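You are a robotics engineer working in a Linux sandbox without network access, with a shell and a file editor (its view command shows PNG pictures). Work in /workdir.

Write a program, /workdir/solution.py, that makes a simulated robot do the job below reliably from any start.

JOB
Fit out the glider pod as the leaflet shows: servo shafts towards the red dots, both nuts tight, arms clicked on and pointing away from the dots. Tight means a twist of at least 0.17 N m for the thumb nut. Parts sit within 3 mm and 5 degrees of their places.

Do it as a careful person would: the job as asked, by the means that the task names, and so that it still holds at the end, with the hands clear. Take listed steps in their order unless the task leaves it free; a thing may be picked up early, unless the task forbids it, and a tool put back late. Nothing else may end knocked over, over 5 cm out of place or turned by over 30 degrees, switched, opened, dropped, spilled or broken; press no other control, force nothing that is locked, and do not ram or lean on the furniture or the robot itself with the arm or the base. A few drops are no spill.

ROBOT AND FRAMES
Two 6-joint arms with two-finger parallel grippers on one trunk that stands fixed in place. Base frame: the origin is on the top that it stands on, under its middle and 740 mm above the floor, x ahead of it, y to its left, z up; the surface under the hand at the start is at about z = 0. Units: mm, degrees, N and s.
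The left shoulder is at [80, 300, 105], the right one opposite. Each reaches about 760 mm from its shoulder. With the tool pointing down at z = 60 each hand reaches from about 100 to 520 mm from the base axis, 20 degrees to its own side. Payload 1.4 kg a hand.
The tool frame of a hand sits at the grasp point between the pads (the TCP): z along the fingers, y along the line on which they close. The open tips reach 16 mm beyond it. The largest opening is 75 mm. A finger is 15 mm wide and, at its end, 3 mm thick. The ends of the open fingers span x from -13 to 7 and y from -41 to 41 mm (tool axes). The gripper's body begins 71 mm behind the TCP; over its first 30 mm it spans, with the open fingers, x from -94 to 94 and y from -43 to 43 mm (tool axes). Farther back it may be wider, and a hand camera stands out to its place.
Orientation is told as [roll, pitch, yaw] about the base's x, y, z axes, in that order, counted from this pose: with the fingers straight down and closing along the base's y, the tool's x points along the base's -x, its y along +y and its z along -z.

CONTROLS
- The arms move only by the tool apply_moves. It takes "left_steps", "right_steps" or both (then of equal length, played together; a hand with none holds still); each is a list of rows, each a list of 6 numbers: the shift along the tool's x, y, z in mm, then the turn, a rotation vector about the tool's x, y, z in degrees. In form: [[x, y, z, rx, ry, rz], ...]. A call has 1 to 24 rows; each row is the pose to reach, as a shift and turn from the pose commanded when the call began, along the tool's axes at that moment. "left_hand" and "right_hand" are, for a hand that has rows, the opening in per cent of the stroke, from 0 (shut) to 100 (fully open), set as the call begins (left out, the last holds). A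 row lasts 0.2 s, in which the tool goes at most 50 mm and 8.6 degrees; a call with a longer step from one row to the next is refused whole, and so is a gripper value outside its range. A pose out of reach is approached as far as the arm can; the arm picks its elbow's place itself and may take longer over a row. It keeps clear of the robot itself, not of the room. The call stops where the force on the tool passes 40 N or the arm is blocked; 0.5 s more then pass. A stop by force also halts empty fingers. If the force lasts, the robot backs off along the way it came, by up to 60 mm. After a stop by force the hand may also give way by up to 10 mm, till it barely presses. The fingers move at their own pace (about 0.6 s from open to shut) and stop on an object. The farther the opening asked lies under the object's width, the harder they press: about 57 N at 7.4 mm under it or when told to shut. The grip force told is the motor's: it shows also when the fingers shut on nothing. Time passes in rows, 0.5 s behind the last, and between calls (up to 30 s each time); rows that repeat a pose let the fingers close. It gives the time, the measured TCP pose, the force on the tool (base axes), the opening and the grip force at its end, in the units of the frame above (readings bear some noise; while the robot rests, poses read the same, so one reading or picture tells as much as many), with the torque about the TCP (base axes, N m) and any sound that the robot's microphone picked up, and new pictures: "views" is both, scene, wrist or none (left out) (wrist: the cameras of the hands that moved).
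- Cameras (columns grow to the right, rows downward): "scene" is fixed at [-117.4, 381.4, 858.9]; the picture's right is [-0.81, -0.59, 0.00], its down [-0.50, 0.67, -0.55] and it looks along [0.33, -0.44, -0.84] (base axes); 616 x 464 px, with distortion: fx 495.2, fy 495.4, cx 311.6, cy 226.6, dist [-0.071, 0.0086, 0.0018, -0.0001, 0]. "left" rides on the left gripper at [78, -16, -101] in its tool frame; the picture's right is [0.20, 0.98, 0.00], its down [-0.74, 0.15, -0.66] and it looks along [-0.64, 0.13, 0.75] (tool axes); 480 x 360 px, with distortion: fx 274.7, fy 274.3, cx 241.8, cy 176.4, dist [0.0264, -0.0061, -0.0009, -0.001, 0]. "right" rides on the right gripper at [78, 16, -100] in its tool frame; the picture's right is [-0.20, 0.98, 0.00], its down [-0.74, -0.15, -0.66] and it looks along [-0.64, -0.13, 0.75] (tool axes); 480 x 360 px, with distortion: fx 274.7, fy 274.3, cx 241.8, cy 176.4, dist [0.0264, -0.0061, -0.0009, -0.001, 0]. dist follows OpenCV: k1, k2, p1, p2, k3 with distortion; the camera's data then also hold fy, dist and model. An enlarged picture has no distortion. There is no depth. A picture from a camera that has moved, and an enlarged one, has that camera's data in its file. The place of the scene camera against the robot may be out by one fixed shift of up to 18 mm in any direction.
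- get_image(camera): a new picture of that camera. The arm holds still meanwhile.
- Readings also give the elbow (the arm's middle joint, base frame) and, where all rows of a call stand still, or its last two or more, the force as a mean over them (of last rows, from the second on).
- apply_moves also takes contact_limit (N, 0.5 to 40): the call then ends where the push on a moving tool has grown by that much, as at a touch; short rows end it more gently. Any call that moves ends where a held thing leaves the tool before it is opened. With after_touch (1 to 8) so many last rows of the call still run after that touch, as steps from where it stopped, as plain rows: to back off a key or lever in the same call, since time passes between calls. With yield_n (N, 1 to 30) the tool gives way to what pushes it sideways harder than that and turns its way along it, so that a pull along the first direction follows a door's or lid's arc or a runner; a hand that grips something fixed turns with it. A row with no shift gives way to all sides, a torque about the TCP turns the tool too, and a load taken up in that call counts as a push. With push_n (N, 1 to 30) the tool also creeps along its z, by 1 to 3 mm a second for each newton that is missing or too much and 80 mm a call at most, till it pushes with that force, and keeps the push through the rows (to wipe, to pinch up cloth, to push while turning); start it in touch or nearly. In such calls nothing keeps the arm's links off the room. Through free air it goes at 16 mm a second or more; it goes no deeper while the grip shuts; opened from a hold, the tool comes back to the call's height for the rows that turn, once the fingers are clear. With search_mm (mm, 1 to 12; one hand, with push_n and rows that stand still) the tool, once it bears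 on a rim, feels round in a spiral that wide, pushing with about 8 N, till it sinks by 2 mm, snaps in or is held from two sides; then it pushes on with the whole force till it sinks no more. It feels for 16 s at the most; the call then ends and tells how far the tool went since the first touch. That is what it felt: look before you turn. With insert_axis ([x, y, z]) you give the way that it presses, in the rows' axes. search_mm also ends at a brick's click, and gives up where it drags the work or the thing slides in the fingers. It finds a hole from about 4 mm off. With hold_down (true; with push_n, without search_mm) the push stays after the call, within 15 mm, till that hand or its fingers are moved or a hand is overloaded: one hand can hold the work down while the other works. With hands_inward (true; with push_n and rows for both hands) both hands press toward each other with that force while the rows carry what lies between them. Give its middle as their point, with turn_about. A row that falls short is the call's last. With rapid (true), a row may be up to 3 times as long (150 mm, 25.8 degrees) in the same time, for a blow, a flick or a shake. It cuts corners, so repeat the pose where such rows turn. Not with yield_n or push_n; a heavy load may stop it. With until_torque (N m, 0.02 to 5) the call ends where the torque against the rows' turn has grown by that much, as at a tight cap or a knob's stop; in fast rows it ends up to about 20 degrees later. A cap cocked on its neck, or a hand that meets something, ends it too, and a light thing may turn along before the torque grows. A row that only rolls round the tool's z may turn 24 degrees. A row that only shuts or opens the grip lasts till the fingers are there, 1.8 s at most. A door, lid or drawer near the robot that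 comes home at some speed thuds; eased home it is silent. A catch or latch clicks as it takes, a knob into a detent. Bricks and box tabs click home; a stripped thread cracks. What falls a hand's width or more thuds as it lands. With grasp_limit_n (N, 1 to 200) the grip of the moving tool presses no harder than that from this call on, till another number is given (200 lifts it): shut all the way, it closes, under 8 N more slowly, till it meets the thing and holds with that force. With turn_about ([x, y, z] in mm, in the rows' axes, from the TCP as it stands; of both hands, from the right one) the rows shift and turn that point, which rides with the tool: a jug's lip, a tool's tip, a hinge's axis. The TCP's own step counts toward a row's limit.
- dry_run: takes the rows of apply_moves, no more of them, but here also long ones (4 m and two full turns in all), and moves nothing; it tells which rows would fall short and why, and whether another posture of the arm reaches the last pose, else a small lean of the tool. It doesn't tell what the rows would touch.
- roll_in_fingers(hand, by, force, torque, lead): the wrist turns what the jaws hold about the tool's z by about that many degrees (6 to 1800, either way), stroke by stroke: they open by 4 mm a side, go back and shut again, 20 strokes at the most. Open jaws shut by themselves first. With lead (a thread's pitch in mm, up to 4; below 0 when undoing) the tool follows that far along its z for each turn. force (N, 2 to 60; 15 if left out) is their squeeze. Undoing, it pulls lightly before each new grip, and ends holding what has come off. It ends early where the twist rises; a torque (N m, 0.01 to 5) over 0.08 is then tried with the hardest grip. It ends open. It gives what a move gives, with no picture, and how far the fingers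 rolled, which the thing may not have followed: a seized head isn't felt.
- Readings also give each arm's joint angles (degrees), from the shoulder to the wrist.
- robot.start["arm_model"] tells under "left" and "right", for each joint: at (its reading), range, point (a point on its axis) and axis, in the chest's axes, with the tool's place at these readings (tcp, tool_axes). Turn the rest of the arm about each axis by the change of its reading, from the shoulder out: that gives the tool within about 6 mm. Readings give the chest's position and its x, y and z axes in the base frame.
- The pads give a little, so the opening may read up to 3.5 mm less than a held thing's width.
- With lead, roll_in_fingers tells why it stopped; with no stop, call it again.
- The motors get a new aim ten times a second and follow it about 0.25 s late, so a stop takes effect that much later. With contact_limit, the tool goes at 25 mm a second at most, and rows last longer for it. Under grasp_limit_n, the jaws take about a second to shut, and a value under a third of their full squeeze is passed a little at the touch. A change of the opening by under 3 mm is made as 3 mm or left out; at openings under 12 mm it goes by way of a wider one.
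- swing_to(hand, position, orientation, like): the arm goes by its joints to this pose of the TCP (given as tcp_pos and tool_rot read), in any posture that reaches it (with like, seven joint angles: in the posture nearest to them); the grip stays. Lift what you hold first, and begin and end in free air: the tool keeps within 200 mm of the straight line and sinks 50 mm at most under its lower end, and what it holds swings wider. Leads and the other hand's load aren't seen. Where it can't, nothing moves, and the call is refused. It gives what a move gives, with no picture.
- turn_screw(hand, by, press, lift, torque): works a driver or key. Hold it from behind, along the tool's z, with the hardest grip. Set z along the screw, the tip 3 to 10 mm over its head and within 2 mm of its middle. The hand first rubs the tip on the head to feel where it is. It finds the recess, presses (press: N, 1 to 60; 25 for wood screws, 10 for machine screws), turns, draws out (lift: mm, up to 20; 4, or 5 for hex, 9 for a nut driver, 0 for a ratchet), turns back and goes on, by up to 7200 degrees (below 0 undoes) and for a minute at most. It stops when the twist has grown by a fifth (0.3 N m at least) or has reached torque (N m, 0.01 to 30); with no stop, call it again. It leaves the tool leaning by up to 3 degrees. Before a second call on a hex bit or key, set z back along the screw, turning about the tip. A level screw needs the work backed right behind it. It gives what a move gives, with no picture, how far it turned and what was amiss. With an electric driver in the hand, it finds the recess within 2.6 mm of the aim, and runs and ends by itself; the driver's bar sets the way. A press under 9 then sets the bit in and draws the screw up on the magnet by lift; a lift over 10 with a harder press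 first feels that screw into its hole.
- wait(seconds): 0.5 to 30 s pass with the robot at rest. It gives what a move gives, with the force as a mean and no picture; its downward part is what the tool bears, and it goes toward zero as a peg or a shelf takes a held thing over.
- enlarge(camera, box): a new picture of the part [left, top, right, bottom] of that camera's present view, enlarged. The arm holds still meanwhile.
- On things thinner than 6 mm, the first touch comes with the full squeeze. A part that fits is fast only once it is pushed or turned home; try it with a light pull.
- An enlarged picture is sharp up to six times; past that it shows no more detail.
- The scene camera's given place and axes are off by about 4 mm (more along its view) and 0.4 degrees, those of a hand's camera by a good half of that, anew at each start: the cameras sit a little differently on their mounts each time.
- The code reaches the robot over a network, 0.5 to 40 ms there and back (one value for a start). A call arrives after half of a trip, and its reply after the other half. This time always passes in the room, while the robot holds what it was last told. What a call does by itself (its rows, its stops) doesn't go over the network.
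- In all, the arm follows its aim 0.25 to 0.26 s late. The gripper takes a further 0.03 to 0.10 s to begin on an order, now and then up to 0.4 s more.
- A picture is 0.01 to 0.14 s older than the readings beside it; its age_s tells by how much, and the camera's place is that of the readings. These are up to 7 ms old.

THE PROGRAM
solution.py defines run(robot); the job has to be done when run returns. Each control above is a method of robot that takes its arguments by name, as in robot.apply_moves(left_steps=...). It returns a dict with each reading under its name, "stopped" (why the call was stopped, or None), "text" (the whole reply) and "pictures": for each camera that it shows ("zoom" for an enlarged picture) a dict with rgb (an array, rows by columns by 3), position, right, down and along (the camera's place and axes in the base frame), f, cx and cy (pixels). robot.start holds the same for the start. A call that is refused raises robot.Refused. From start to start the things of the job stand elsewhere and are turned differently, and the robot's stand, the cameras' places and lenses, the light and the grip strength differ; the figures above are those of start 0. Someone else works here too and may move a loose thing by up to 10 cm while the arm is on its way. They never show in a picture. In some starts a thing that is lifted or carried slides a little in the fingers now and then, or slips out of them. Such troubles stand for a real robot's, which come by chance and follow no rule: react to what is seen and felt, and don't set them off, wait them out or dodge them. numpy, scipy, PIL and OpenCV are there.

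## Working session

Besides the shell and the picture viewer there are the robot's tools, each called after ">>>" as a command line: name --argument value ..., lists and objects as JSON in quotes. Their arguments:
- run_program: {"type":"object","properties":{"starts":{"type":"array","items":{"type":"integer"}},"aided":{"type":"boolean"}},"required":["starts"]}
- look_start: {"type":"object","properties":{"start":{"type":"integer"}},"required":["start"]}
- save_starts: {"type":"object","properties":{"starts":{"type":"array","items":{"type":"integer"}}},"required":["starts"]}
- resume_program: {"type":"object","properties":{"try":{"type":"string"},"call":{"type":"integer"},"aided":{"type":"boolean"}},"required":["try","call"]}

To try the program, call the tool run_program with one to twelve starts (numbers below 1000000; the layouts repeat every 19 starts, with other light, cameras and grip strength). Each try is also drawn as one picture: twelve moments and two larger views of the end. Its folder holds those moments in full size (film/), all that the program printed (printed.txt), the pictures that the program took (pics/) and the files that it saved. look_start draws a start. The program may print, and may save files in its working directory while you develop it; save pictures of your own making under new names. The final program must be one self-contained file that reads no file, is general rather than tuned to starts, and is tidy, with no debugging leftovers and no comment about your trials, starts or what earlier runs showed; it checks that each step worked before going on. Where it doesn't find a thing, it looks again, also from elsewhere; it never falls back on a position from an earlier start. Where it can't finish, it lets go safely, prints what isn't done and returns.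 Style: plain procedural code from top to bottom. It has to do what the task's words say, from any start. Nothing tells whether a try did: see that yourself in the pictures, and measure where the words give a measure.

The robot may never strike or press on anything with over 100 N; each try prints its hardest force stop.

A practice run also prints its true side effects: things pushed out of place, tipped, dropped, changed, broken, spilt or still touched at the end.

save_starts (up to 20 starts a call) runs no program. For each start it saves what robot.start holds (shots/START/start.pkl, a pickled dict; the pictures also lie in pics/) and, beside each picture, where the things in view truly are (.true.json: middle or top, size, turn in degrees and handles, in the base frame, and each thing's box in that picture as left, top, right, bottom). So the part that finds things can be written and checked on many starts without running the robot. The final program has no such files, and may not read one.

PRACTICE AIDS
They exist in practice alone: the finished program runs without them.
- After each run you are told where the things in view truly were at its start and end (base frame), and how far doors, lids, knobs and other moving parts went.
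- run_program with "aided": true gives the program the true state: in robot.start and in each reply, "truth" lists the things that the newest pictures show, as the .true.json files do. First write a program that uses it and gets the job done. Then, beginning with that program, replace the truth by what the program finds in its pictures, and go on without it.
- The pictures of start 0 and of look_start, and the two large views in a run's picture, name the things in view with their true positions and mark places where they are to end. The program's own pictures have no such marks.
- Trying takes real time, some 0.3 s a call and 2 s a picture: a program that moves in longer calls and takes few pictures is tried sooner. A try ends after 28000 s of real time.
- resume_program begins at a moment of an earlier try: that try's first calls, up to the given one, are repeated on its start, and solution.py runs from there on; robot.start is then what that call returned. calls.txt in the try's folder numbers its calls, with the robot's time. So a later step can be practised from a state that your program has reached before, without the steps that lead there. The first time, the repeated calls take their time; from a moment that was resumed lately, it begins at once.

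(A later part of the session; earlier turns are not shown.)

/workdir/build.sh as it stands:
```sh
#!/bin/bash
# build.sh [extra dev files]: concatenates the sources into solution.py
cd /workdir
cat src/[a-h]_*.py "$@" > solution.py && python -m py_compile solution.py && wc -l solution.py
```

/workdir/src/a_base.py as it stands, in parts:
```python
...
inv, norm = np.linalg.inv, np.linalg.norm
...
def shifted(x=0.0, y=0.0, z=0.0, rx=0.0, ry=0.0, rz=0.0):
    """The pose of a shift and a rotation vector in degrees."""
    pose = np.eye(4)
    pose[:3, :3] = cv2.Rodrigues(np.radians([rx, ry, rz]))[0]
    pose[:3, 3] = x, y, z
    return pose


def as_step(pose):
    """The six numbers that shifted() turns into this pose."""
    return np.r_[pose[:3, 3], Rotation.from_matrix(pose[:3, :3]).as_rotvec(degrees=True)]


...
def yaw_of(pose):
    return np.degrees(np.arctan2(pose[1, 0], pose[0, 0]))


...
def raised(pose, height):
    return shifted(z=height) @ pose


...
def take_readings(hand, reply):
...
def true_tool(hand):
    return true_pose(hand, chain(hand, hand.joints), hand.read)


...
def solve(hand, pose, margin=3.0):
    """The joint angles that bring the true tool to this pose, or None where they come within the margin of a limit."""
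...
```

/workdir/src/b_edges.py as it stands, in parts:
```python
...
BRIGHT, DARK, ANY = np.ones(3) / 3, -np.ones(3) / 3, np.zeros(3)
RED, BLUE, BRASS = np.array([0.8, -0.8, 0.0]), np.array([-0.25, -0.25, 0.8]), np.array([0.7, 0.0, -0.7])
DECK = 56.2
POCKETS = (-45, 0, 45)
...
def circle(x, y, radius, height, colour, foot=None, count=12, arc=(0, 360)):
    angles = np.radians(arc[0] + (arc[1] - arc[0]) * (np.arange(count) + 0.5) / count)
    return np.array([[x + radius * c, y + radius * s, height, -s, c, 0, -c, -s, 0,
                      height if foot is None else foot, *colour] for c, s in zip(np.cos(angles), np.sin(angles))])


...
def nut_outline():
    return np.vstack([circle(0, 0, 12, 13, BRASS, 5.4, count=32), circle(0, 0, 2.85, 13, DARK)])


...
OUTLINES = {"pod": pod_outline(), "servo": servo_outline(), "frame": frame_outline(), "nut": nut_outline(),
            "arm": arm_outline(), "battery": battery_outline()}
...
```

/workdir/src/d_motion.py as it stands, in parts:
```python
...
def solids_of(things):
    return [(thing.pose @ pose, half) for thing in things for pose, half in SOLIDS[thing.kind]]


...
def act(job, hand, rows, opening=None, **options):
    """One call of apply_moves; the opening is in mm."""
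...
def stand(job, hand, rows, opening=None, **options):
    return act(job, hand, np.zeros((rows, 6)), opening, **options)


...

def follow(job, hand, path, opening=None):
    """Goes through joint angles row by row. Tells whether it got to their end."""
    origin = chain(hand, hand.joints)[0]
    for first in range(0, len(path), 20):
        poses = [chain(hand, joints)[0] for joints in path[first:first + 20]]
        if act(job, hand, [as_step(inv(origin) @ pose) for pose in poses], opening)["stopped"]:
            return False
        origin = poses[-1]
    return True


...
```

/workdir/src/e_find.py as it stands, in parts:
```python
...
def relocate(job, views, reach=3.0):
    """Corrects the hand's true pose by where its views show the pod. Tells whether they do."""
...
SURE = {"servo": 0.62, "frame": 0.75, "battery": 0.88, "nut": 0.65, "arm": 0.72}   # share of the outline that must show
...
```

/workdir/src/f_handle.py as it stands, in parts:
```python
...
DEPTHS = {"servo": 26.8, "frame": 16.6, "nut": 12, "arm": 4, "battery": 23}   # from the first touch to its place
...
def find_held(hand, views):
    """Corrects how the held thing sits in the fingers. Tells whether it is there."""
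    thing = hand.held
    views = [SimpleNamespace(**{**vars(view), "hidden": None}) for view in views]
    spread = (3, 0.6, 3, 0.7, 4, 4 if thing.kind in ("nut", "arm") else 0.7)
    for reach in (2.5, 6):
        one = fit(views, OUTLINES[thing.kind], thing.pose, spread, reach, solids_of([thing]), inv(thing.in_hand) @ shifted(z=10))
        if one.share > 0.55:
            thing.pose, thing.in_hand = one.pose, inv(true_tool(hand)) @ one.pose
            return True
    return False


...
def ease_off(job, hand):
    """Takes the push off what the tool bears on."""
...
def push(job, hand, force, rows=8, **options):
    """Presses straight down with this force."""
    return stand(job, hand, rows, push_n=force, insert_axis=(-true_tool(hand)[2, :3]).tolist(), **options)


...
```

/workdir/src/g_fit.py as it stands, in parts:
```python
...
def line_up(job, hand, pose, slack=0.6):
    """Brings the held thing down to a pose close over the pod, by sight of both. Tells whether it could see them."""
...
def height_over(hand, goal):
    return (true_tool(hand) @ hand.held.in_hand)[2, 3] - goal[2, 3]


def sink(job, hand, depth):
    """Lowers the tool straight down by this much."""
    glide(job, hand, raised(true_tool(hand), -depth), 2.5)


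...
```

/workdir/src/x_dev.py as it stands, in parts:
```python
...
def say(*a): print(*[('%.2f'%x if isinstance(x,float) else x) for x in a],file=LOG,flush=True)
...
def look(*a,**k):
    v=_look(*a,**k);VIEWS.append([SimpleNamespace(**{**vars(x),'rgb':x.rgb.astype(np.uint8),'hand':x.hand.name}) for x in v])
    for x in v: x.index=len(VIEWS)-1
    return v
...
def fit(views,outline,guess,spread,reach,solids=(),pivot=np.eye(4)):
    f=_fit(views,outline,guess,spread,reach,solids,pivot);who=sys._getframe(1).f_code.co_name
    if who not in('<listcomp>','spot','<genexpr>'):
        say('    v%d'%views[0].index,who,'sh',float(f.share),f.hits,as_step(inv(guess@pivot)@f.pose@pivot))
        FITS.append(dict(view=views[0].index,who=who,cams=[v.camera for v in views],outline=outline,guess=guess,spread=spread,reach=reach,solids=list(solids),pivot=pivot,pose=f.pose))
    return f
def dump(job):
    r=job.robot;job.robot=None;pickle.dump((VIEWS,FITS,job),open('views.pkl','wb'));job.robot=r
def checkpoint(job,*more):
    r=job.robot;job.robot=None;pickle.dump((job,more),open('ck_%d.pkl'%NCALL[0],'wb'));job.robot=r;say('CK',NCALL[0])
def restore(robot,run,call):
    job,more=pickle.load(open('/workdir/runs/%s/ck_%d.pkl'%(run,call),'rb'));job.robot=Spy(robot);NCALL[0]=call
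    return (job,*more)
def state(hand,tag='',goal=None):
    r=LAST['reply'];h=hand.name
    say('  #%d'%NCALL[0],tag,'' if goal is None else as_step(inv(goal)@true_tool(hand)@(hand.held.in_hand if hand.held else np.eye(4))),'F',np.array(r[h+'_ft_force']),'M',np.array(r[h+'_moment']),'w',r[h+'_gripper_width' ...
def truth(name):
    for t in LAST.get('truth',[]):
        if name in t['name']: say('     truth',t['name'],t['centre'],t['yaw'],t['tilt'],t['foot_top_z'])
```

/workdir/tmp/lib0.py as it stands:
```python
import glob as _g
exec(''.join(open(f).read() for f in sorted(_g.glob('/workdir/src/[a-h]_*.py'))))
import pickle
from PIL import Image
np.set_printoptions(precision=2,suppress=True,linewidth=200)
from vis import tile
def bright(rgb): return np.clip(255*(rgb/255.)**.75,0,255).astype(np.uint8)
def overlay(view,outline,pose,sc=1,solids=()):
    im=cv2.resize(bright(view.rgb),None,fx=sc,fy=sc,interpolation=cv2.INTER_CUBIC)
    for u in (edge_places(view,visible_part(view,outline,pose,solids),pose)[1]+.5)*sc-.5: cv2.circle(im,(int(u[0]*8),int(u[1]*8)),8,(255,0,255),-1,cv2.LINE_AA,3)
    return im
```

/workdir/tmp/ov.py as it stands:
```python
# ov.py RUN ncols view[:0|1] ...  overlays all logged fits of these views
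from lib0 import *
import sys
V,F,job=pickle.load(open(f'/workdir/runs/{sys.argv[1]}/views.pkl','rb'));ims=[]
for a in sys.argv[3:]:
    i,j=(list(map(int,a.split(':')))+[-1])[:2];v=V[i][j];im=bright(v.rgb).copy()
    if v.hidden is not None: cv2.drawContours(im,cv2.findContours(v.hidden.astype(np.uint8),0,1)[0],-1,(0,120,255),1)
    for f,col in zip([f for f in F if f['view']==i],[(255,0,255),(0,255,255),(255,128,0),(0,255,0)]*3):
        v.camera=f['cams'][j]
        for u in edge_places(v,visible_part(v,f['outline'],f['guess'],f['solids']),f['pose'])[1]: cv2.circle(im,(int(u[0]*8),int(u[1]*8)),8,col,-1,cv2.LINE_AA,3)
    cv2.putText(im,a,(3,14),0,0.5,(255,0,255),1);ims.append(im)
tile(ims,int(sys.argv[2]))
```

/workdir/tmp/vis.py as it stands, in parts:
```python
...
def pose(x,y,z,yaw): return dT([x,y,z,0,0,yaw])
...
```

View /workdir/tmp/a.png

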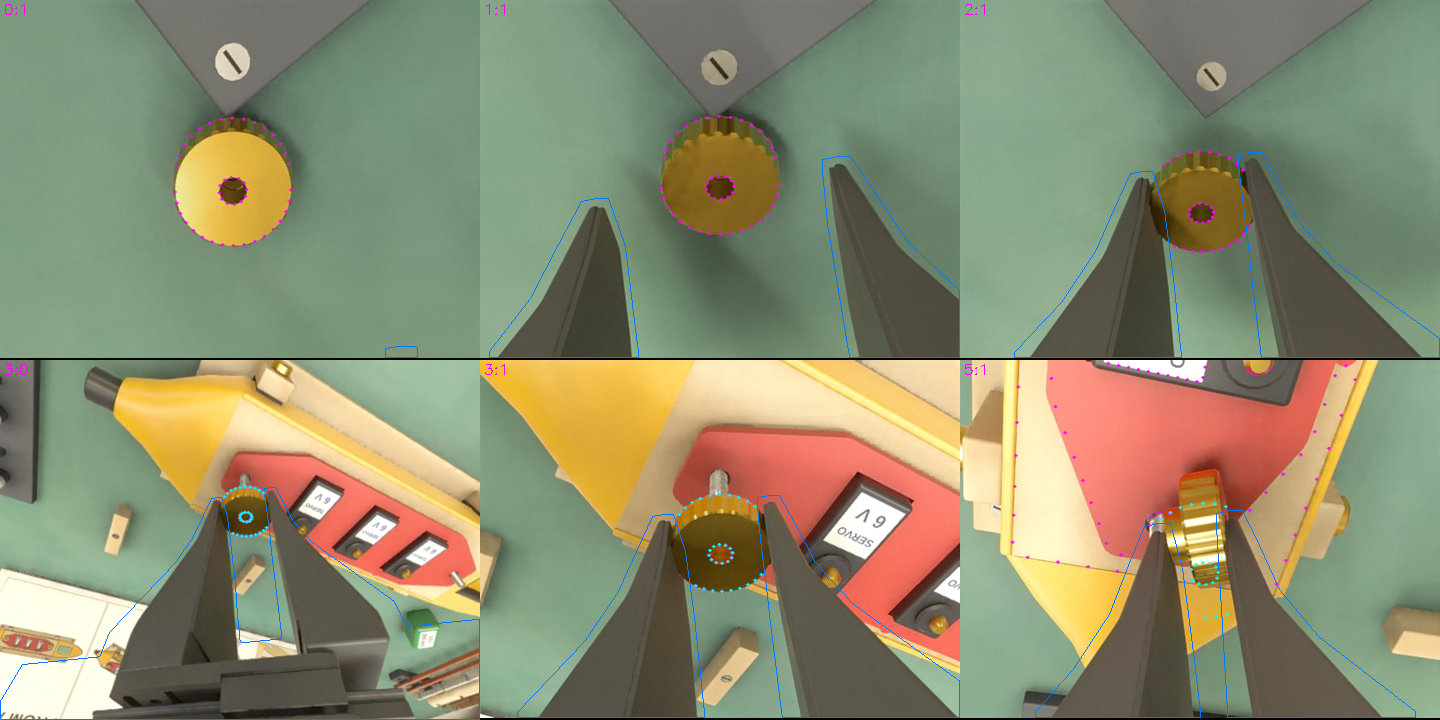

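```bash
cd /workdir/tmp; cat t_stat.py; cat > t_nut.py <<'EOF'
from lib0 import *
V,F,job=pickle.load(open('/workdir/runs/013_start1/views.pkl','rb'))
def variants():
    for name,c,h in(('brass',BRASS,DARK),('mix',np.array([.2,.4,-.8]),ANY),('-b',np.array([0,.2,-.8]),ANY),('any',ANY,ANY)):
        yield name,np.vstack([circle(0, 0, 12, 13, c, 5.4, count=32), circle(0, 0, 2.85, 13, h)])
for f in F:
    if f['who'] in('find_again','find_held') and f['reach']<5:
        vs=V[f['view']]
        for v,c in zip(vs,f['cams']): v.camera=c;v.rgb=v.rgb.astype(np.float32)
        for n,o in variants():
            r=fit(vs,o,f['guess'],f['spread'],f['reach'],f['solids'],f['pivot'])
            print(f['view'],n,'%.2f'%r.share,r.hits,as_step(inv(f['guess']@f['pivot'])@r.pose@f['pivot']))
EOF
OMP_NUM_THREADS=1 python t_nut.py
```

```text
from lib0 import *
import sys,json,glob,re
NM={'standard servo':'servo','thumb nut':'nut','servo arm':'arm','clamp frame':'frame','receiver battery':'battery'}
res={k:([],[]) for k in sys.argv[1].split(',')}
for run in sys.argv[2:]:
    f=glob.glob(f'/workdir/runs/{run}/*.pkl')[0];d=pickle.load(open(f,'rb'));V,job=d[0],d[-1]
    vs=[v[0] for v in V[:36] if len(v)==1]
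    for v in vs:
        v.rgb=v.rgb.astype(np.float32)
        if isinstance(v.hand,str): v.hand=job.hands[v.hand=='right']
    refresh(vs)
    for v in vs:
        for k in res:
            for o in spot(v,k):
                T=[t for t in job.things if t.kind==k and apart(t.pose,o.pose)<12]
                ok=T and (k not in('servo','arm') or abs(wrapped(yaw_of(T[0].pose)-yaw_of(o.pose)))<15)
                res[k][0 if ok else 1].append((round(o.share,2),o.hits))
for k,(a,b) in res.items(): print(k,len(a),'true low',sorted(a)[:14],'\n  false high',sorted(b)[::-1][:10])
0 brass 0.73 64 [ 1.3   1.35  1.79 -0.04 -0.16 -0.  ]
0 mix 0.69 61 [ 1.26  1.56  1.48  0.14 -0.21 -0.  ]
0 -b 0.56 49 [ 1.98  0.51  4.85  0.17  0.03 -0.01]
0 any 0.78 69 [ 1.32  1.23  1.85 -0.24 -0.14 -0.  ]
1 brass 0.89 78 [ 0.87 -0.76  0.39 -0.19 -0.05  0.  ]
1 mix 0.84 74 [ 0.49 -0.33 -0.43 -0.19 -0.03  0.  ]
1 -b 0.75 66 [ 0.37 -0.24 -0.78 -0.47 -0.08  0.  ]
1 any 0.89 78 [ 1.11 -1.05  0.91 -0.15 -0.22  0.  ]
2 brass 0.95 61 [ 0.33  1.08  0.14 -0.14  0.76 -0.69]
2 mix 0.95 61 [ 0.31  1.06  0.18 -0.02  1.09 -0.67]
2 -b 0.95 61 [ 0.35  1.06  0.13  0.01  0.98 -0.66]
2 any 0.95 61 [ 0.4   1.07  0.06 -0.04  0.87 -0.67]
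3 brass 0.48 30 [ 0.17  0.06 -0.08 -0.06  0.17 -0.01]
3 mix 0.73 45 [ 0.36  0.11 -0.47 -0.08  1.   -0.04]
3 -b 0.77 48 [-0.82 -0.12  0.97  0.    0.02  0.05]
3 any 0.81 50 [ 0.96  0.22 -1.23  0.02  1.15 -0.11]
```

```bash
cd /workdir; sed -i 's/circle(0, 0, 12, 13, BRASS, 5.4, count=32), circle(0, 0, 2.85, 13, DARK)/circle(0, 0, 12, 13, ANY, 5.4, count=32), circle(0, 0, 2.85, 13, ANY)/' src/b_edges.py; cd tmp; OMP_NUM_THREADS=1 python t_stat.py nut 009_start0 009_start4 009_start9 009_start11; cd ..; sed -i 's/circle(0, 0, 12, 13, ANY, 5.4, count=32)/circle(0, 0, 12, 13, YELLOW, 5.4, count=32)/; s/^DECK = 56.2/YELLOW = np.array([0.2, 0.4, -0.8])\nDECK = 56.2/' src/b_edges.py;  cd tmp; OMP_NUM_THREADS=1 python t_stat.py nut 009_start0 009_start4 009_start9 009_start11
```

```text
nut 35 true low [(0.68, 30), (0.7, 31), (0.73, 32), (0.75, 33), (0.77, 34), (0.8, 35), (0.82, 36), (0.84, 37), (0.84, 37), (0.84, 37), (0.86, 38), (0.86, 38), (0.86, 38), (0.89, 39)] 
  false high [(0.82, 36), (0.59, 26), (0.52, 23), (0.5, 22), (0.45, 20), (0.43, 19), (0.43, 19), (0.41, 18), (0.41, 18), (0.41, 18)]
nut 35 true low [(0.57, 25), (0.75, 33), (0.75, 33), (0.77, 34), (0.77, 34), (0.8, 35), (0.82, 36), (0.82, 36), (0.82, 36), (0.86, 38), (0.91, 40), (0.91, 40), (0.93, 41), (0.93, 41)] 
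  false high [(0.73, 32), (0.43, 19), (0.39, 17), (0.39, 17), (0.36, 16), (0.36, 16), (0.36, 16), (0.34, 15), (0.32, 14), (0.27, 12)]
```

```bash
cd /workdir && cat > src/x_exp.py <<'EOF'
def run(robot):
    job,way=restore(robot,'013_start1',325)
    try:
            hand=way.hand;goal=way.pose;thing=way.thing
            over=raised(goal,DEPTHS['nut']+2)
            say('lined',line_up(job,hand,over));state(hand,'lined',goal);checkpoint(job,way)
            for k in range(4):
                sink(job,hand,3);state(hand,'sunk',goal)
            look(job,hand,hand.held.pose[:3,3]);truth('nut');checkpoint(job,way)
            r=job.robot.roll_in_fingers(hand=hand.name,by=360,lead=0.8,force=15,torque=0.22);take_readings(hand,r);state(hand,'rolled',goal)
            hand.held=None;thing.state='loose'
            for k in range(2):
                v=look(job,hand,thing.pose[:3,3]);relocate(job,v);truth('nut')
                one=fit(v,OUTLINES['nut'],thing.pose,(2,2,3,1,1,1),3,solids_of([thing]));thing.pose=one.pose;say('nut',as_step(inv(goal)@one.pose))
                if k or abs(one.pose[:2,3]-goal[:2,3]).max()>2: break
                r=job.robot.roll_in_fingers(hand=hand.name,by=720,lead=0.8,force=15,torque=0.22);take_readings(hand,r);state(hand,'rolled',goal)
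    finally: dump(job)
EOF
./build.sh src/x_dev.py src/x_exp.py; tail -22 runs/013_start1/calls.txt | head -5
```

```text
1125 solution.py
323 430.8 s wait
324 430.8 s get_image
325 430.8 s enlarge
326 431.8 s apply_moves
327 432.7 s apply_moves
```

>>> resume_program --try "013_start1" --call 325 --aided true

```text
start 1: the program ran to its end; ended at 575 s after 19 calls; force stops 0; side effects: none; picture: runs/014_start1/film.png
truly, at the start (base frame, mm): standard servo middle [464.0, 234.0, 23.0], turned 32.0 degrees; standard servo middle [395.0, 51.0, 23.0], turned -107.0 degrees; standard servo middle [419.0, 136.0, 23.0], turned -106.0 degrees; clamp frame middle [414.0, -85.0, 18.0], turned -90.0 degrees; receiver battery middle [397.0, 225.0, 15.0], turned 45.0 degrees; servo arm middle [282.0, -243.0, 21.0], turned -90.0 degrees; servo arm middle [334.0, -243.0, 21.0], turned -90.0 degrees; servo arm middle [386.0, -243.0, 21.0], turned -90.0 degrees; thumb nut middle [483.0, -55.0, 7.0], turned 13.0 degrees; thumb nut middle [243.0, -318.0, 7.0], turned -38.0 degrees; top spar middle [394.0, 343.0, 15.0], turned 0.0 degrees; top spar middle [394.0, 374.0, 15.0], turned 0.0 degrees; trailing edge strip middle [394.0, 405.0, 18.0], turned 0.0 degrees; leading edge strip middle [394.0, 436.0, 20.0], turned 0.0 degrees; slotted spar middle [394.0, 467.0, 19.0], turned 0.0 degrees; slotted spar middle [394.0, 498.0, 19.0], turned 0.0 degrees
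truly, at the end (base frame, mm): standard servo middle [285.0, 45.0, 53.0], turned -90.0 degrees; standard servo middle [285.0, 0.0, 53.0], turned -90.0 degrees; standard servo middle [285.0, -45.0, 53.0], turned -90.0 degrees; clamp frame middle [285.0, 1.0, 61.0], turned 90.0 degrees; receiver battery middle [397.0, 225.0, 15.0], turned 45.0 degrees; servo arm middle [282.0, -243.0, 21.0], turned -90.0 degrees; servo arm middle [334.0, -243.0, 21.0], turned -90.0 degrees; thumb nut middle [483.0, -55.0, 7.0], turned 13.0 degrees; thumb nut middle [285.0, -90.0, 74.0], turned 14.0 degrees; top spar middle [394.0, 374.0, 15.0], turned 0.0 degrees; trailing edge strip middle [394.0, 405.0, 18.0], turned 0.0 degrees; top spar middle [394.0, 343.0, 15.0], turned 0.0 degrees; leading edge strip middle [394.0, 436.0, 20.0], turned 0.0 degrees; slotted spar middle [394.0, 467.0, 19.0], turned 0.0 degrees; slotted spar middle [394.0, 498.0, 19.0], turned 0.0 degrees; glider leaflet middle [620.0, -39.0, 133.0], turned -89.0 degrees
```

```bash
cd /workdir; d=$(ls -d runs/* | tail -1); echo $d; cat $d/log.txt | grep -v 483; cat $d/printed.txt | tail
```

```text
runs/014_start1
    v0 find_held sh 0.48 42 [-0.01 -0.05  0.1  -0.1   0.37  0.05]
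    v0 find_held sh 0.48 42 [ 0.01 -0.04  0.08 -0.11  0.36  0.05]
lined False
  #329 lined [-1.46 -0.12 21.09  0.36  0.08  0.07] F [-0.3  0.2  0.1] M [-0.01 -0.01  0.04] w 23.20 55.10 t 432.60
CK 329
  #330 sunk [-0.9  -0.38 18.1   0.36  0.08 -0.03] F [0.4 0.3 0.6] M [-0.01  0.02  0.02] w 23.20 54.60 t 433.60
  #331 sunk [-0.85 -0.46 15.59  0.29  0.    0.07] F [ 0.  -0.8  0.5] M [0.   0.   0.01] w 23.20 55.10 t 434.50
  #332 sunk [-0.81 -0.26 12.1   0.43  0.16 -0.03] F [3.1 1.9 1.6] M [-0.01  0.08 -0.01] w 23.20 54.60 t 435.40
  #333 sunk [-0.81 -0.55 11.2   0.44  0.02  0.07] F [0.8 0.2 1.3] M [-0.02  0.04  0.01] w 23.20 55.20 t 436.30
     truth thumb nut [285.0, -89.0, 80.0] 117.00 1 [73.0, 86.0]
CK 336
  #337 roll_in_fingers   fingers rolled: 102.0 | strokes: 4
  #337 rolled [   2.85    0.83   -1.1    -0.15    0.56 -122.82] F [1.6 0.7 0.6] M [ 0.01 -0.01  0.  ] w 74.90 0.10 t 498.10
    v2 relocate sh 0.92 140 [-0.5  -0.17 -0.41 -0.39 -0.52  0.02]
     truth thumb nut [285.0, -90.0, 74.0] 13.00 0 [67.0, 80.0]
    v2 run sh 0.57 50 [ 2.35 -2.39  5.59 -0.07 -0.28 -0.  ]
nut [  -0.4     0.12    4.5    -0.49    0.48 -122.82]
  #341 roll_in_fingers   fingers rolled: 3.0 | strokes: 3
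  #341 rolled [   3.74    1.5    17.24   24.83 -177.77    0.19] F [ 0.1  0.5 -0.5] M [-0.02  0.   -0.06] w 74.90 0.10 t 573.50
    v3 relocate sh 0.95 143 [0.16 0.17 0.33 0.31 0.03 0.1 ]
     truth thumb nut [285.0, -90.0, 74.0] 14.00 0 [67.0, 80.0]
    v3 run sh 0.48 42 [ 0.66 -0.51  1.12 -0.31 -0.14 -0.  ]
nut [  -1.18   -0.16    5.63   -0.82    0.72 -122.81]
```

```bash
cd /workdir/tmp; python ov.py 014_start1 3 0:1 1:0 1:1 2:0 2:1 3:1; tail -20 ../runs/014_start1/calls.txt; cat ../runs/014_start1/printed.txt
```

```text
325 430.8 s enlarge
326 431.6 s apply_moves
327 432.6 s wait
328 432.6 s get_image
329 432.6 s enlarge
330 433.6 s apply_moves
331 434.5 s apply_moves
332 435.4 s apply_moves
333 436.3 s apply_moves
334 437.4 s wait
335 437.4 s get_image
336 437.4 s enlarge
337 498.1 s roll_in_fingers
338 499.1 s wait
339 499.1 s get_image
340 499.1 s enlarge
341 573.5 s roll_in_fingers
342 574.5 s wait
343 574.5 s get_image
344 574.6 s enlarge
```

View /workdir/tmp/a.png

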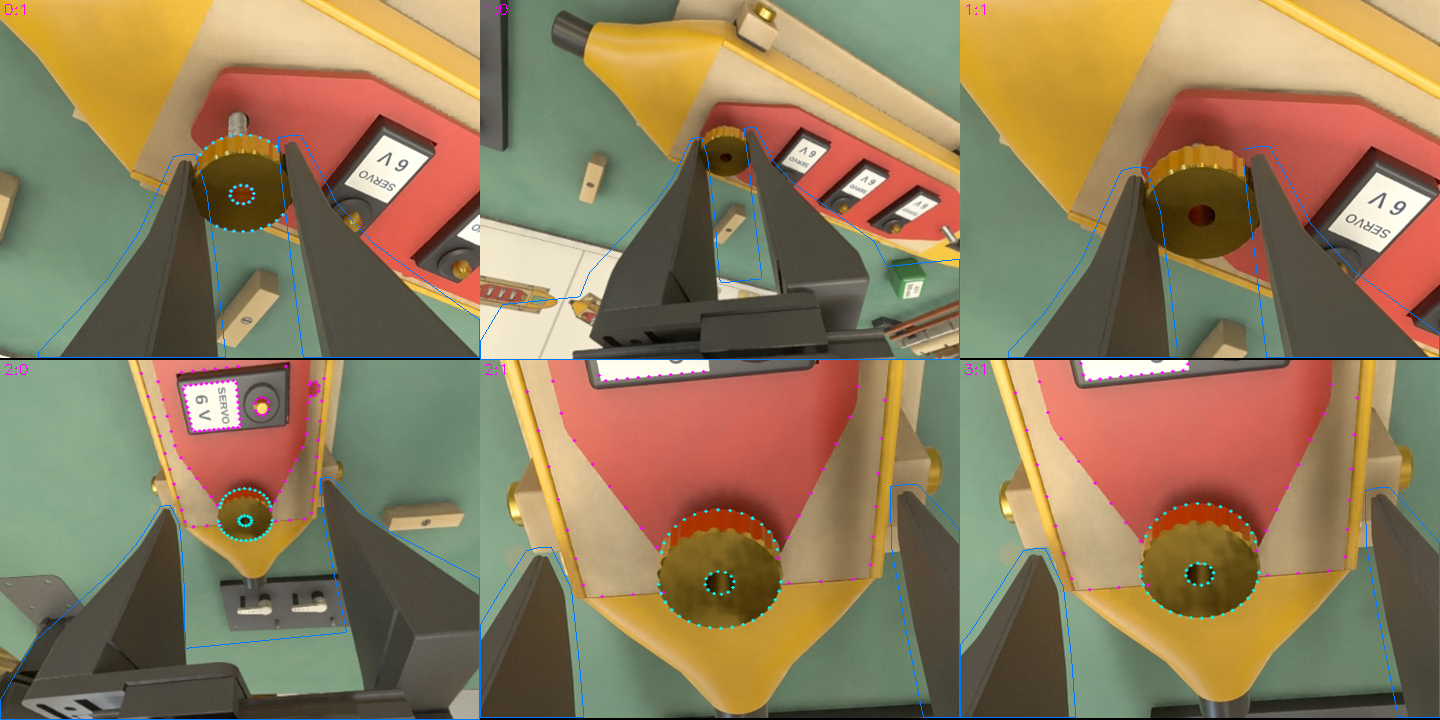

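View /workdir/runs/014_start1/film.png

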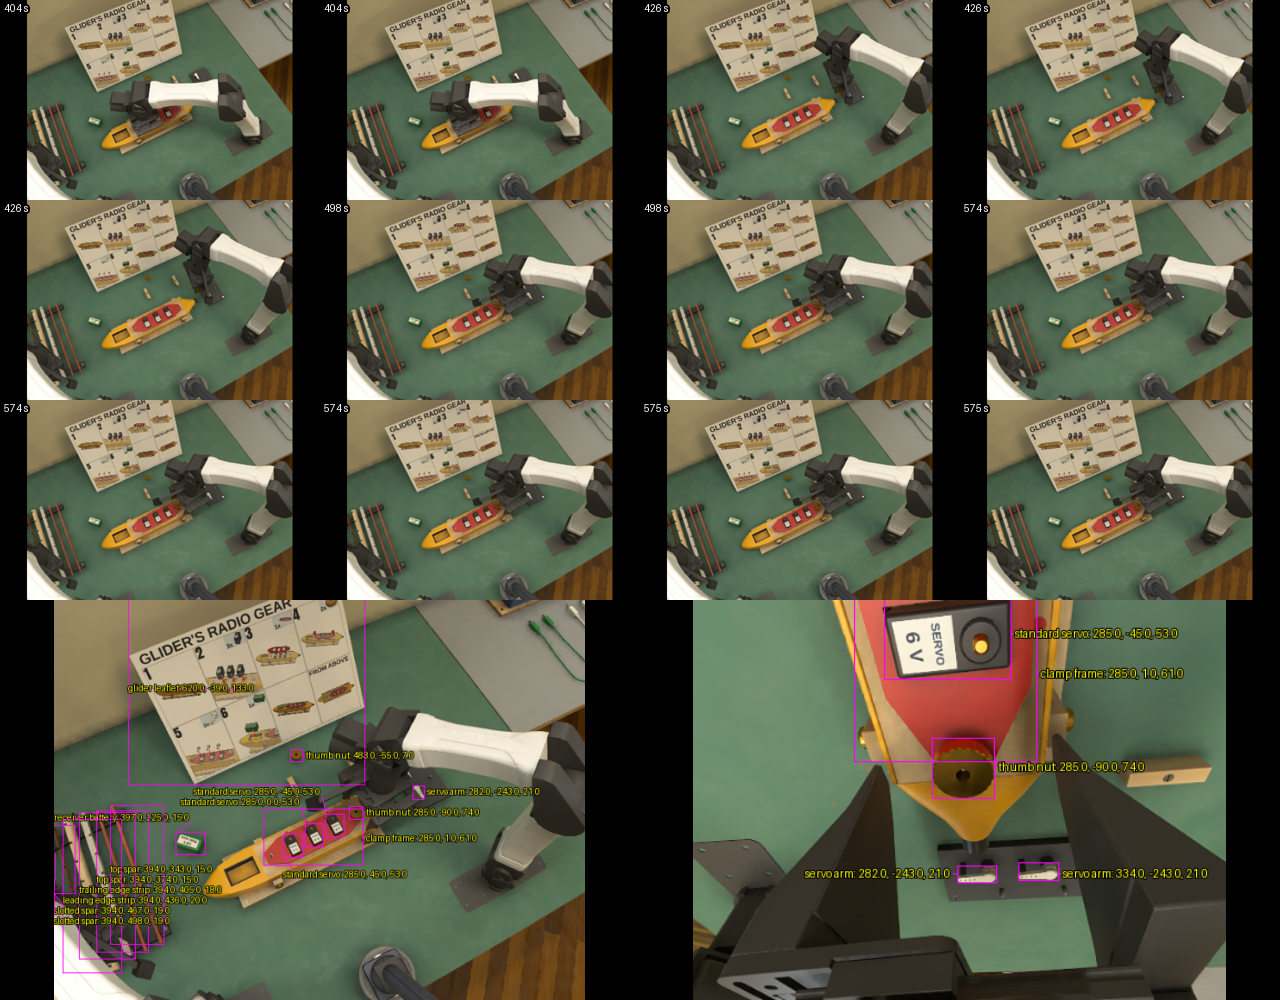

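```bash
cd /workdir && python - <<'EOF'
p='/workdir/src/d_motion.py';s=open(p).read()
s=s.replace('def follow(job, hand, path, opening=None):','def follow(job, hand, path, opening=None, **options):').replace('for pose in poses], opening)["stopped"]','for pose in poses], opening, **options)["stopped"]')
open(p,'w').write(s)
p='/workdir/src/f_handle.py';s=open(p).read()
s=s.replace("if one.share > 0.55:","if one.share > SURE[thing.kind] - 0.25:")
open(p,'w').write(s)
EOF
cat >> src/g_fit.py <<'EOF'


def roll_range(hand, tool):
    """How far the tool can roll from this pose, backward and forward."""
    limits = []
    for step in (-5, 5):
        angle = 0
        while abs(angle) < 80 and solve(hand, tool @ shifted(rz=angle + step), 3) is not None:
            angle += step
        limits.append(angle)
    return limits


def roll_of(hand, tool):
    return yaw_of(inv(tool) @ true_tool(hand))


def roll_to(job, hand, tool, angle, pace=8, **options):
    """Rolls about the axis of this pose to an angle from it, at so many degrees a row. Tells whether it got there."""
    start = roll_of(hand, tool)
    angles = np.linspace(start, angle, int(abs(angle - start) / pace) + 2)[1:]
    path = [solve(hand, tool @ shifted(rz=one), 0) for one in angles]
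    return follow(job, hand, [joints for joints in path if joints is not None], **options)
EOF
cat > src/x_exp.py <<'EOF'
def run(robot):
    job,way=restore(robot,'014_start1',336)
    try:
            hand=way.hand;goal=way.pose;thing=way.thing
            push(job,hand,6,search_mm=2);state(hand,'pushed',goal);ease_off(job,hand);state(hand,'eased',goal)
            look(job,hand,hand.held.pose[:3,3]);truth('nut');checkpoint(job,way)
            h=height_over(hand,goal)
            lo,hi=roll_range(hand,raised(goal,h)@way.grip.pose);say(lo,hi)
            hand.held=None;thing.state='loose'
            for k in range(14):
                tool=raised(goal,max(h-0.35*k,0))@way.grip.pose
                ok=roll_to(job,hand,raised(tool,-1),hi,7,until_torque=0.15,grasp_limit_n=12);state(hand,'fwd %s'%ok,tool)
                stand(job,hand,1,33)
                roll_to(job,hand,tool,lo,7);state(hand,'back',tool)
                if k%3==0 or not ok:
                    v=look(job,hand,goal[:3,3]);relocate(job,v);truth('nut')
                    one=fit(v,OUTLINES['nut'],raised(goal,h-.3*k),(.2,.2,3,.2,.2,1),3,solids_of([thing]));say('nut',as_step(inv(goal)@one.pose))
                stand(job,hand,6,0);state(hand,'shut',tool)
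                if not ok: checkpoint(job,way)
    finally: dump(job)
EOF
./build.sh src/x_dev.py src/x_exp.py
```

```text
1151 solution.py
```

>>> resume_program --try "014_start1" --call 336 --aided true

```text
start 1: the program ran to its end; ended at 682 s after 105 calls; force stops 0; side effects: pod nut is still touched; picture: runs/015_start1/film.png
truly, at the start (base frame, mm): standard servo middle [464.0, 234.0, 23.0], turned 32.0 degrees; standard servo middle [395.0, 51.0, 23.0], turned -107.0 degrees; standard servo middle [419.0, 136.0, 23.0], turned -106.0 degrees; clamp frame middle [414.0, -85.0, 18.0], turned -90.0 degrees; receiver battery middle [397.0, 225.0, 15.0], turned 45.0 degrees; servo arm middle [282.0, -243.0, 21.0], turned -90.0 degrees; servo arm middle [334.0, -243.0, 21.0], turned -90.0 degrees; servo arm middle [386.0, -243.0, 21.0], turned -90.0 degrees; thumb nut middle [483.0, -55.0, 7.0], turned 13.0 degrees; thumb nut middle [243.0, -318.0, 7.0], turned -38.0 degrees; top spar middle [394.0, 343.0, 15.0], turned 0.0 degrees; top spar middle [394.0, 374.0, 15.0], turned 0.0 degrees; trailing edge strip middle [394.0, 405.0, 18.0], turned 0.0 degrees; leading edge strip middle [394.0, 436.0, 20.0], turned 0.0 degrees; slotted spar middle [394.0, 467.0, 19.0], turned 0.0 degrees; slotted spar middle [394.0, 498.0, 19.0], turned 0.0 degrees
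truly, at the end (base frame, mm): standard servo middle [285.0, 45.0, 53.0], turned -90.0 degrees; standard servo middle [285.0, 0.0, 53.0], turned -90.0 degrees; standard servo middle [285.0, -45.0, 53.0], turned -90.0 degrees; clamp frame middle [285.0, 0.0, 61.0], turned 90.0 degrees; receiver battery middle [397.0, 225.0, 15.0], turned 45.0 degrees; thumb nut middle [483.0, -55.0, 7.0], turned 13.0 degrees; thumb nut middle [285.0, -90.0, 69.0], turned 162.0 degrees; top spar middle [394.0, 374.0, 15.0], turned 0.0 degrees; trailing edge strip middle [394.0, 405.0, 18.0], turned 0.0 degrees; top spar middle [394.0, 343.0, 15.0], turned 0.0 degrees; leading edge strip middle [394.0, 436.0, 20.0], turned 0.0 degrees; slotted spar middle [394.0, 467.0, 19.0], turned 0.0 degrees; slotted spar middle [394.0, 498.0, 19.0], turned 0.0 degrees; glider leaflet middle [620.0, -39.0, 133.0], turned -89.0 degrees; wing joiner rod middle [467.0, 625.0, 24.0], turned -90.0 degrees; locating rod middle [501.0, 625.0, 23.0], turned -90.0 degrees
```

```bash
cd /workdir; d=$(ls -d runs/* | tail -1); echo $d; cat $d/log.txt | grep -v "483\|^    v"; cat $d/printed.txt | tail
```

```text
runs/015_start1
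  #337 apply_moves   the right tool went since the first touch: [0.0, 0.0, -0.3]
  #337 pushed [-0.55 -0.64  4.22  0.65 -0.04  0.57] F [1.1 0.  8.3] M [0.   0.09 0.  ] w 23.20 54.20 t 454.90
  #340 eased [-0.41 -0.62  4.63  0.65 -0.19  0.66] F [-2.4 -4.5  1. ] M [0.11 0.03 0.05] w 23.20 55.20 t 457.90
     truth thumb nut [285.0, -90.0, 74.0] 113.00 0 [67.0, 80.0]
CK 343
-80 80
  #344 fwd True [-0.13  1.56  0.24  0.43  0.51 79.73] F [0.7 0.2 6.1] M [-0.03 -0.01  0.07] w 23.60 14.10 t 463.50
  #347 back [ -1.27   0.1    2.77  -0.57   0.49 -79.87] F [ 1.6  1.  -0.7] M [-0.01  0.03 -0.02] w 33.40 0.10 t 470.10
     truth thumb nut [285.0, -90.0, 73.0] 33.00 0 [67.0, 80.0]
nut [-0.09  0.14  3.95 -0.04 -0.02  0.  ]
  #351 shut [ -0.13  -0.59   4.27  -1.     0.39 -79.85] F [-0.1  1.3 -0.3] M [-0.04  0.02  0.04] w 24.30 13.30 t 473.50
  #353 fwd True [ 0.3  -0.67  3.61  0.53 -0.07 79.36] F [2.2 1.1 0.1] M [-0.06  0.    0.08] w 23.90 13.10 t 480.40
  #356 back [ -1.47  -0.56  -1.32   0.12  -0.15 -79.72] F [-1.9 -2.3 -1.8] M [-0.02 -0.05 -0.08] w 33.10 0.10 t 487.00
  #357 shut [ -0.34  -0.25  -1.22  -0.11  -0.09 -79.93] F [1.3 1.1 1. ] M [-0.1   0.1  -0.05] w 23.90 13.70 t 489.30
  #359 fwd True [ 0.15 -1.32 -1.03 -0.13 -0.46 79.69] F [-3.2 -1.6 -0.6] M [-0.1  -0.02  0.1 ] w 23.90 13.00 t 495.50
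  #362 back [ -0.81   1.47   2.05  -0.43   0.18 -79.64] F [-2.3 -4.8 -1.9] M [ 0.02 -0.04 -0.04] w 32.70 0.00 t 501.90
  #363 shut [ -0.63   0.95   1.86  -0.27   0.04 -79.73] F [ 0.6 -1.1 -0.3] M [-0.01  0.04  0.01] w 23.90 14.20 t 504.20
  #365 fwd True [-0.18 -2.25  1.58  0.77 -0.02 79.56] F [1.6 0.1 0.7] M [-0.03 -0.01  0.08] w 23.60 11.50 t 510.30
  #368 back [ -0.02   1.55  -0.35  -0.3   -0.64 -79.72] F [-2.  -1.9 -0.9] M [ 0.02 -0.04 -0.06] w 33.40 0.00 t 517.10
     truth thumb nut [285.0, -90.0, 72.0] -76.00 0 [66.0, 79.0]
nut [-0.04  0.08  2.81 -0.01 -0.01  0.  ]
  #372 shut [ -0.64   2.04  -0.44  -0.48  -0.82 -79.79] F [-0.1 -0.8  0.3] M [ 0.06  0.03 -0.03] w 24.30 13.00 t 520.50
  #374 fwd True [-0.43 -2.49 -0.01  0.46 -0.74 79.69] F [3.  1.1 1.4] M [-0.02 -0.02  0.06] w 23.90 13.60 t 528.90
  #377 back [  0.1    1.89   0.9   -0.8   -0.4  -79.41] F [-2.  -2.3 -0.4] M [-0.06  0.01 -0.01] w 33.10 0.00 t 535.50
  #378 shut [ -1.04   1.86   0.8   -0.56  -0.6  -79.6 ] F [1.2 0.7 0.6] M [0.03 0.06 0.  ] w 23.90 13.30 t 538.10
  #380 fwd True [-0.03 -1.88  0.77  0.32 -0.57 79.69] F [2.  1.  0.8] M [-0.05  0.    0.08] w 23.60 12.30 t 545.30
  #383 back [  0.13   0.62  -0.67  -0.89  -0.32 -79.51] F [3.  4.6 2.1] M [-0.04  0.02 -0.02] w 32.70 0.00 t 551.90
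  #384 shut [ -0.83   1.62  -1.08  -0.57  -0.59 -80.  ] F [1.8 1.3 0.1] M [-0.04  0.1   0.01] w 23.90 14.60 t 554.20
  #386 fwd True [-0.42 -1.43 -0.67  0.32 -0.59 79.99] F [4.  2.3 3.3] M [-0.12  0.1   0.04] w 23.60 11.80 t 562.30
  #389 back [  0.57   0.78   2.56  -0.87   0.38 -79.83] F [2.5 3.3 1.5] M [-0.06  0.04 -0.02] w 33.40 0.10 t 568.90
     truth thumb nut [285.0, -90.0, 71.0] 175.00 0 [65.0, 78.0]
nut [-0.08  0.15  1.76 -0.03 -0.01  0.  ]
  #393 shut [ -0.2    0.8    1.83  -0.39  -0.19 -79.72] F [1.7 0.9 0. ] M [-0.03  0.02 -0.03] w 24.30 12.80 t 572.30
  #395 fwd True [ 0.11 -0.4   1.14  0.63 -0.22 79.37] F [4.2 1.8 1.5] M [ 0.12 -0.06  0.07] w 24.30 13.40 t 579.20
  #398 back [  0.02  -0.04  -0.05  -0.09  -0.01 -79.62] F [-1.  -2.7 -1.4] M [ 0.06  0.03 -0.04] w 33.10 0.00 t 585.60
  #399 shut [ -0.16   0.34  -0.15  -0.01  -0.08 -79.72] F [ 0.5 -1.1 -0.1] M [ 0.05  0.04 -0.01] w 23.90 13.10 t 587.90
  #401 fwd True [ 0.21 -1.26  0.09  0.48 -0.2  79.48] F [2.  0.5 0.2] M [-0.02 -0.06  0.07] w 23.60 12.00 t 594.00
  #404 back [  0.07   0.49   0.11  -0.38  -0.19 -79.62] F [-1.6 -2.3 -0.3] M [ 0.04 -0.01 -0.05] w 32.70 0.00 t 600.40
  #405 shut [ -0.39   0.88   0.31  -0.31  -0.25 -79.82] F [ 0.1 -1.3  0.5] M [ 0.04  0.04 -0.01] w 23.90 14.40 t 602.70
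  #407 fwd True [-0.21 -1.86  0.13  0.53 -0.44 79.58] F [4.4 2.6 2.4] M [-0.16  0.03  0.02] w 23.60 10.20 t 608.90
  #410 back [ -0.17   1.08  -0.35  -0.24  -0.03 -79.62] F [1.6 2.2 0. ] M [ 0.   -0.01 -0.06] w 33.40 0.10 t 615.30
     truth thumb nut [285.0, -90.0, 70.0] 67.00 0 [64.0, 77.0]
nut [-0.02  0.05  0.69 -0.01 -0.    0.  ]
  #414 shut [ -0.59   2.27  -0.57  -0.08  -0.31 -79.88] F [0.3 0.3 0.1] M [-0.05  0.06  0.02] w 24.30 14.40 t 618.90
  #416 fwd True [-0.26 -2.2   0.04  0.55 -0.26 79.51] F [1.8 1.4 1.4] M [-0.03 -0.03  0.06] w 23.90 14.30 t 624.90
  #419 back [ -0.53   0.49  -0.02  -0.24  -0.18 -79.29] F [1.2 1.9 0.9] M [-0.01  0.   -0.05] w 33.10 0.00 t 631.60
  #420 shut [ -0.45   0.7   -0.43  -0.32  -0.11 -79.49] F [0.5 0.  0.1] M [0.05 0.01 0.  ] w 23.90 8.60 t 634.10
  #422 fwd True [-0.14 -0.64 -0.16  0.21  0.01 79.11] F [1.  2.  1.2] M [-0.01 -0.05  0.07] w 23.90 8.10 t 640.20
  #425 back [ -1.12   0.26   1.54  -0.32  -0.24 -79.69] F [4.3 3.7 1.7] M [-0.05  0.02 -0.02] w 33.10 0.00 t 646.80
  #426 shut [ -0.06  -0.56   1.52  -0.41  -0.17 -79.79] F [-0.1 -1.9  0. ] M [ 0.07 -0.07  0.  ] w 23.90 14.20 t 649.10
  #428 fwd True [ 0.15 -0.12  1.36  0.61 -0.51 79.3 ] F [-2.9 -2.7 -2.8] M [ 0.16 -0.04  0.05] w 23.60 10.80 t 655.60
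  #431 back [ -0.29  -0.1    0.08  -0.39  -0.33 -79.49] F [2.9 4.7 2.3] M [-0.07  0.   -0.04] w 33.40 0.00 t 662.20
     truth thumb nut [285.0, -90.0, 69.0] -41.00 0 [63.0, 76.0]
nut [-0.06  0.13 -0.29 -0.02 -0.01 -0.  ]
  #435 shut [ -0.3    0.57   0.06  -0.3   -0.31 -79.63] F [ 0.  -0.4  0.5] M [ 0.03 -0.02 -0.03] w 24.30 13.20 t 665.60
  #437 fwd True [ 0.25 -1.09  0.18  0.32 -0.58 79.36] F [-0.7 -0.8 -0.3] M [ 0.04 -0.09  0.02] w 24.30 13.40 t 672.60
  #440 back [ -0.42   0.08   0.22  -0.55  -0.1  -79.34] F [-4.  -3.2 -3.1] M [ 0.01 -0.05 -0.11] w 33.10 0.10 t 679.50
  #441 shut [ -0.44   0.71  -0.09  -0.53  -0.25 -79.54] F [0.7 1.1 0.3] M [-0.04  0.07 -0.02] w 23.60 12.80 t 681.80
```

```bash
cd /workdir && python - <<'EOF'
import pickle
V,F,job=pickle.load(open('runs/015_start1/views.pkl','rb'))
_,(way,)=pickle.load(open('runs/015_start1/ck_343.pkl','rb'))
way.hand=job.hands[1];way.thing=[t for t in job.things if t.kind=='nut' and abs(t.pose[1,3]+90)<10 and t.pose[2,3]>50][0]
pickle.dump((job,(way,)),open('runs/015_start1/ck_441.pkl','wb'))
EOF
cat > src/x_exp.py <<'EOF'
def run(robot):
    job,way=restore(robot,'015_start1',441)
    try:
            hand=way.hand;goal=way.pose;thing=way.thing
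            tool=raised(goal,-.5)@way.grip.pose
            def see():
                    v=look(job,hand,goal[:3,3]);relocate(job,v);truth('nut')
                    one=fit(v,OUTLINES['nut'],goal,(.2,.2,3,.2,.2,1),3,solids_of([thing]));say('nut',as_step(inv(goal)@one.pose))
            for grip in (12,12,25):
                stand(job,hand,4,0,grasp_limit_n=grip)
                for k in range(16 if grip<20 else 8):
                    act(job,hand,[(0,0,0,0,0,5),(0,0,0,0,0,10)] if grip<20 else [(0,0,0,0,0,2)]);state(hand,'step',tool)
                    if LAST['reply']['right_moment'][2]>0.45: break
                stand(job,hand,1,33);see()
                roll_to(job,hand,tool,-80,7);state(hand,'back',tool)
    finally: dump(job)
EOF
./build.sh src/x_dev.py src/x_exp.py
```

```text
1147 solution.py
```

>>> resume_program --try "015_start1" --call 441 --aided true

```text
start 1: the program crashed; ended at 731 s after 45 calls; force stops 0; side effects: pod nut is still touched; picture: runs/016_start1/film.png
truly, at the start (base frame, mm): standard servo middle [464.0, 234.0, 23.0], turned 32.0 degrees; standard servo middle [395.0, 51.0, 23.0], turned -107.0 degrees; standard servo middle [419.0, 136.0, 23.0], turned -106.0 degrees; clamp frame middle [414.0, -85.0, 18.0], turned -90.0 degrees; receiver battery middle [397.0, 225.0, 15.0], turned 45.0 degrees; servo arm middle [282.0, -243.0, 21.0], turned -90.0 degrees; servo arm middle [334.0, -243.0, 21.0], turned -90.0 degrees; servo arm middle [386.0, -243.0, 21.0], turned -90.0 degrees; thumb nut middle [483.0, -55.0, 7.0], turned 13.0 degrees; thumb nut middle [243.0, -318.0, 7.0], turned -38.0 degrees; top spar middle [394.0, 343.0, 15.0], turned 0.0 degrees; top spar middle [394.0, 374.0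, 15.0], turned 0.0 degrees; trailing edge strip middle [394.0, 405.0, 18.0], turned 0.0 degrees; leading edge strip middle [394.0, 436.0, 20.0], turned 0.0 degrees; slotted spar middle [394.0, 467.0, 19.0], turned 0.0 degrees; slotted spar middle [394.0, 498.0, 19.0], turned 0.0 degrees
truly, at the end (base frame, mm): standard servo middle [285.0, 45.0, 53.0], turned -90.0 degrees; standard servo middle [285.0, 0.0, 53.0], turned -90.0 degrees; standard servo middle [285.0, -45.0, 53.0], turned -90.0 degrees; clamp frame middle [285.0, 1.0, 61.0], turned 90.0 degrees; receiver battery middle [397.0, 225.0, 15.0], turned 45.0 degrees; servo arm middle [282.0, -243.0, 21.0], turned -90.0 degrees; servo arm middle [334.0, -243.0, 21.0], turned -90.0 degrees; thumb nut middle [483.0, -55.0, 7.0], turned 13.0 degrees; thumb nut middle [285.0, -90.0, 69.0], turned 100.0 degrees; top spar middle [394.0, 374.0, 15.0], turned 0.0 degrees; trailing edge strip middle [394.0, 405.0, 18.0], turned 0.0 degrees; top spar middle [394.0, 343.0, 15.0], turned 0.0 degrees; leading edge strip middle [394.0, 436.0, 20.0], turned 0.0 degrees; slotted spar middle [394.0, 467.0, 19.0], turned 0.0 degrees; slotted spar middle [394.0, 498.0, 19.0], turned 0.0 degrees; glider leaflet middle [620.0, -39.0, 133.0], turned -89.0 degrees
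Traceback (most recent call last):
  File "solution.py", line 1146, in run
    roll_to(job,hand,tool,-80,7);state(hand,'back',tool)
    ~~~~~~~^^^^^^^^^^^^^^^^^^^^^
  File "solution.py", line 1088, in roll_to
    return follow(job, hand, [joints for joints in path if joints is not None], **options)
  File "solution.py", line 615, in follow
    if act(job, hand, [as_step(inv(origin) @ pose) for pose in poses], opening, **options)["stopped"]:
       ~~~^^^^^^^^^^^^^^^^^^^^^^^^^^^^^^^^^^^^^^^^^^^^^^^^^^^^^^^^^^^^^^^^^^^^^^^^^^^^^^^^
  File "solution.py", line 548, in act
    reply = job.robot.apply_moves(**options)
  File "solution.py", line 1100, in f
    NCALL[0]+=1;rep=getattr(s.r,n)(**k)
                    ~~~~~~~~~~~~~~^^^^^
Refused: row 1 steps farther than a row can; nothing moved
```

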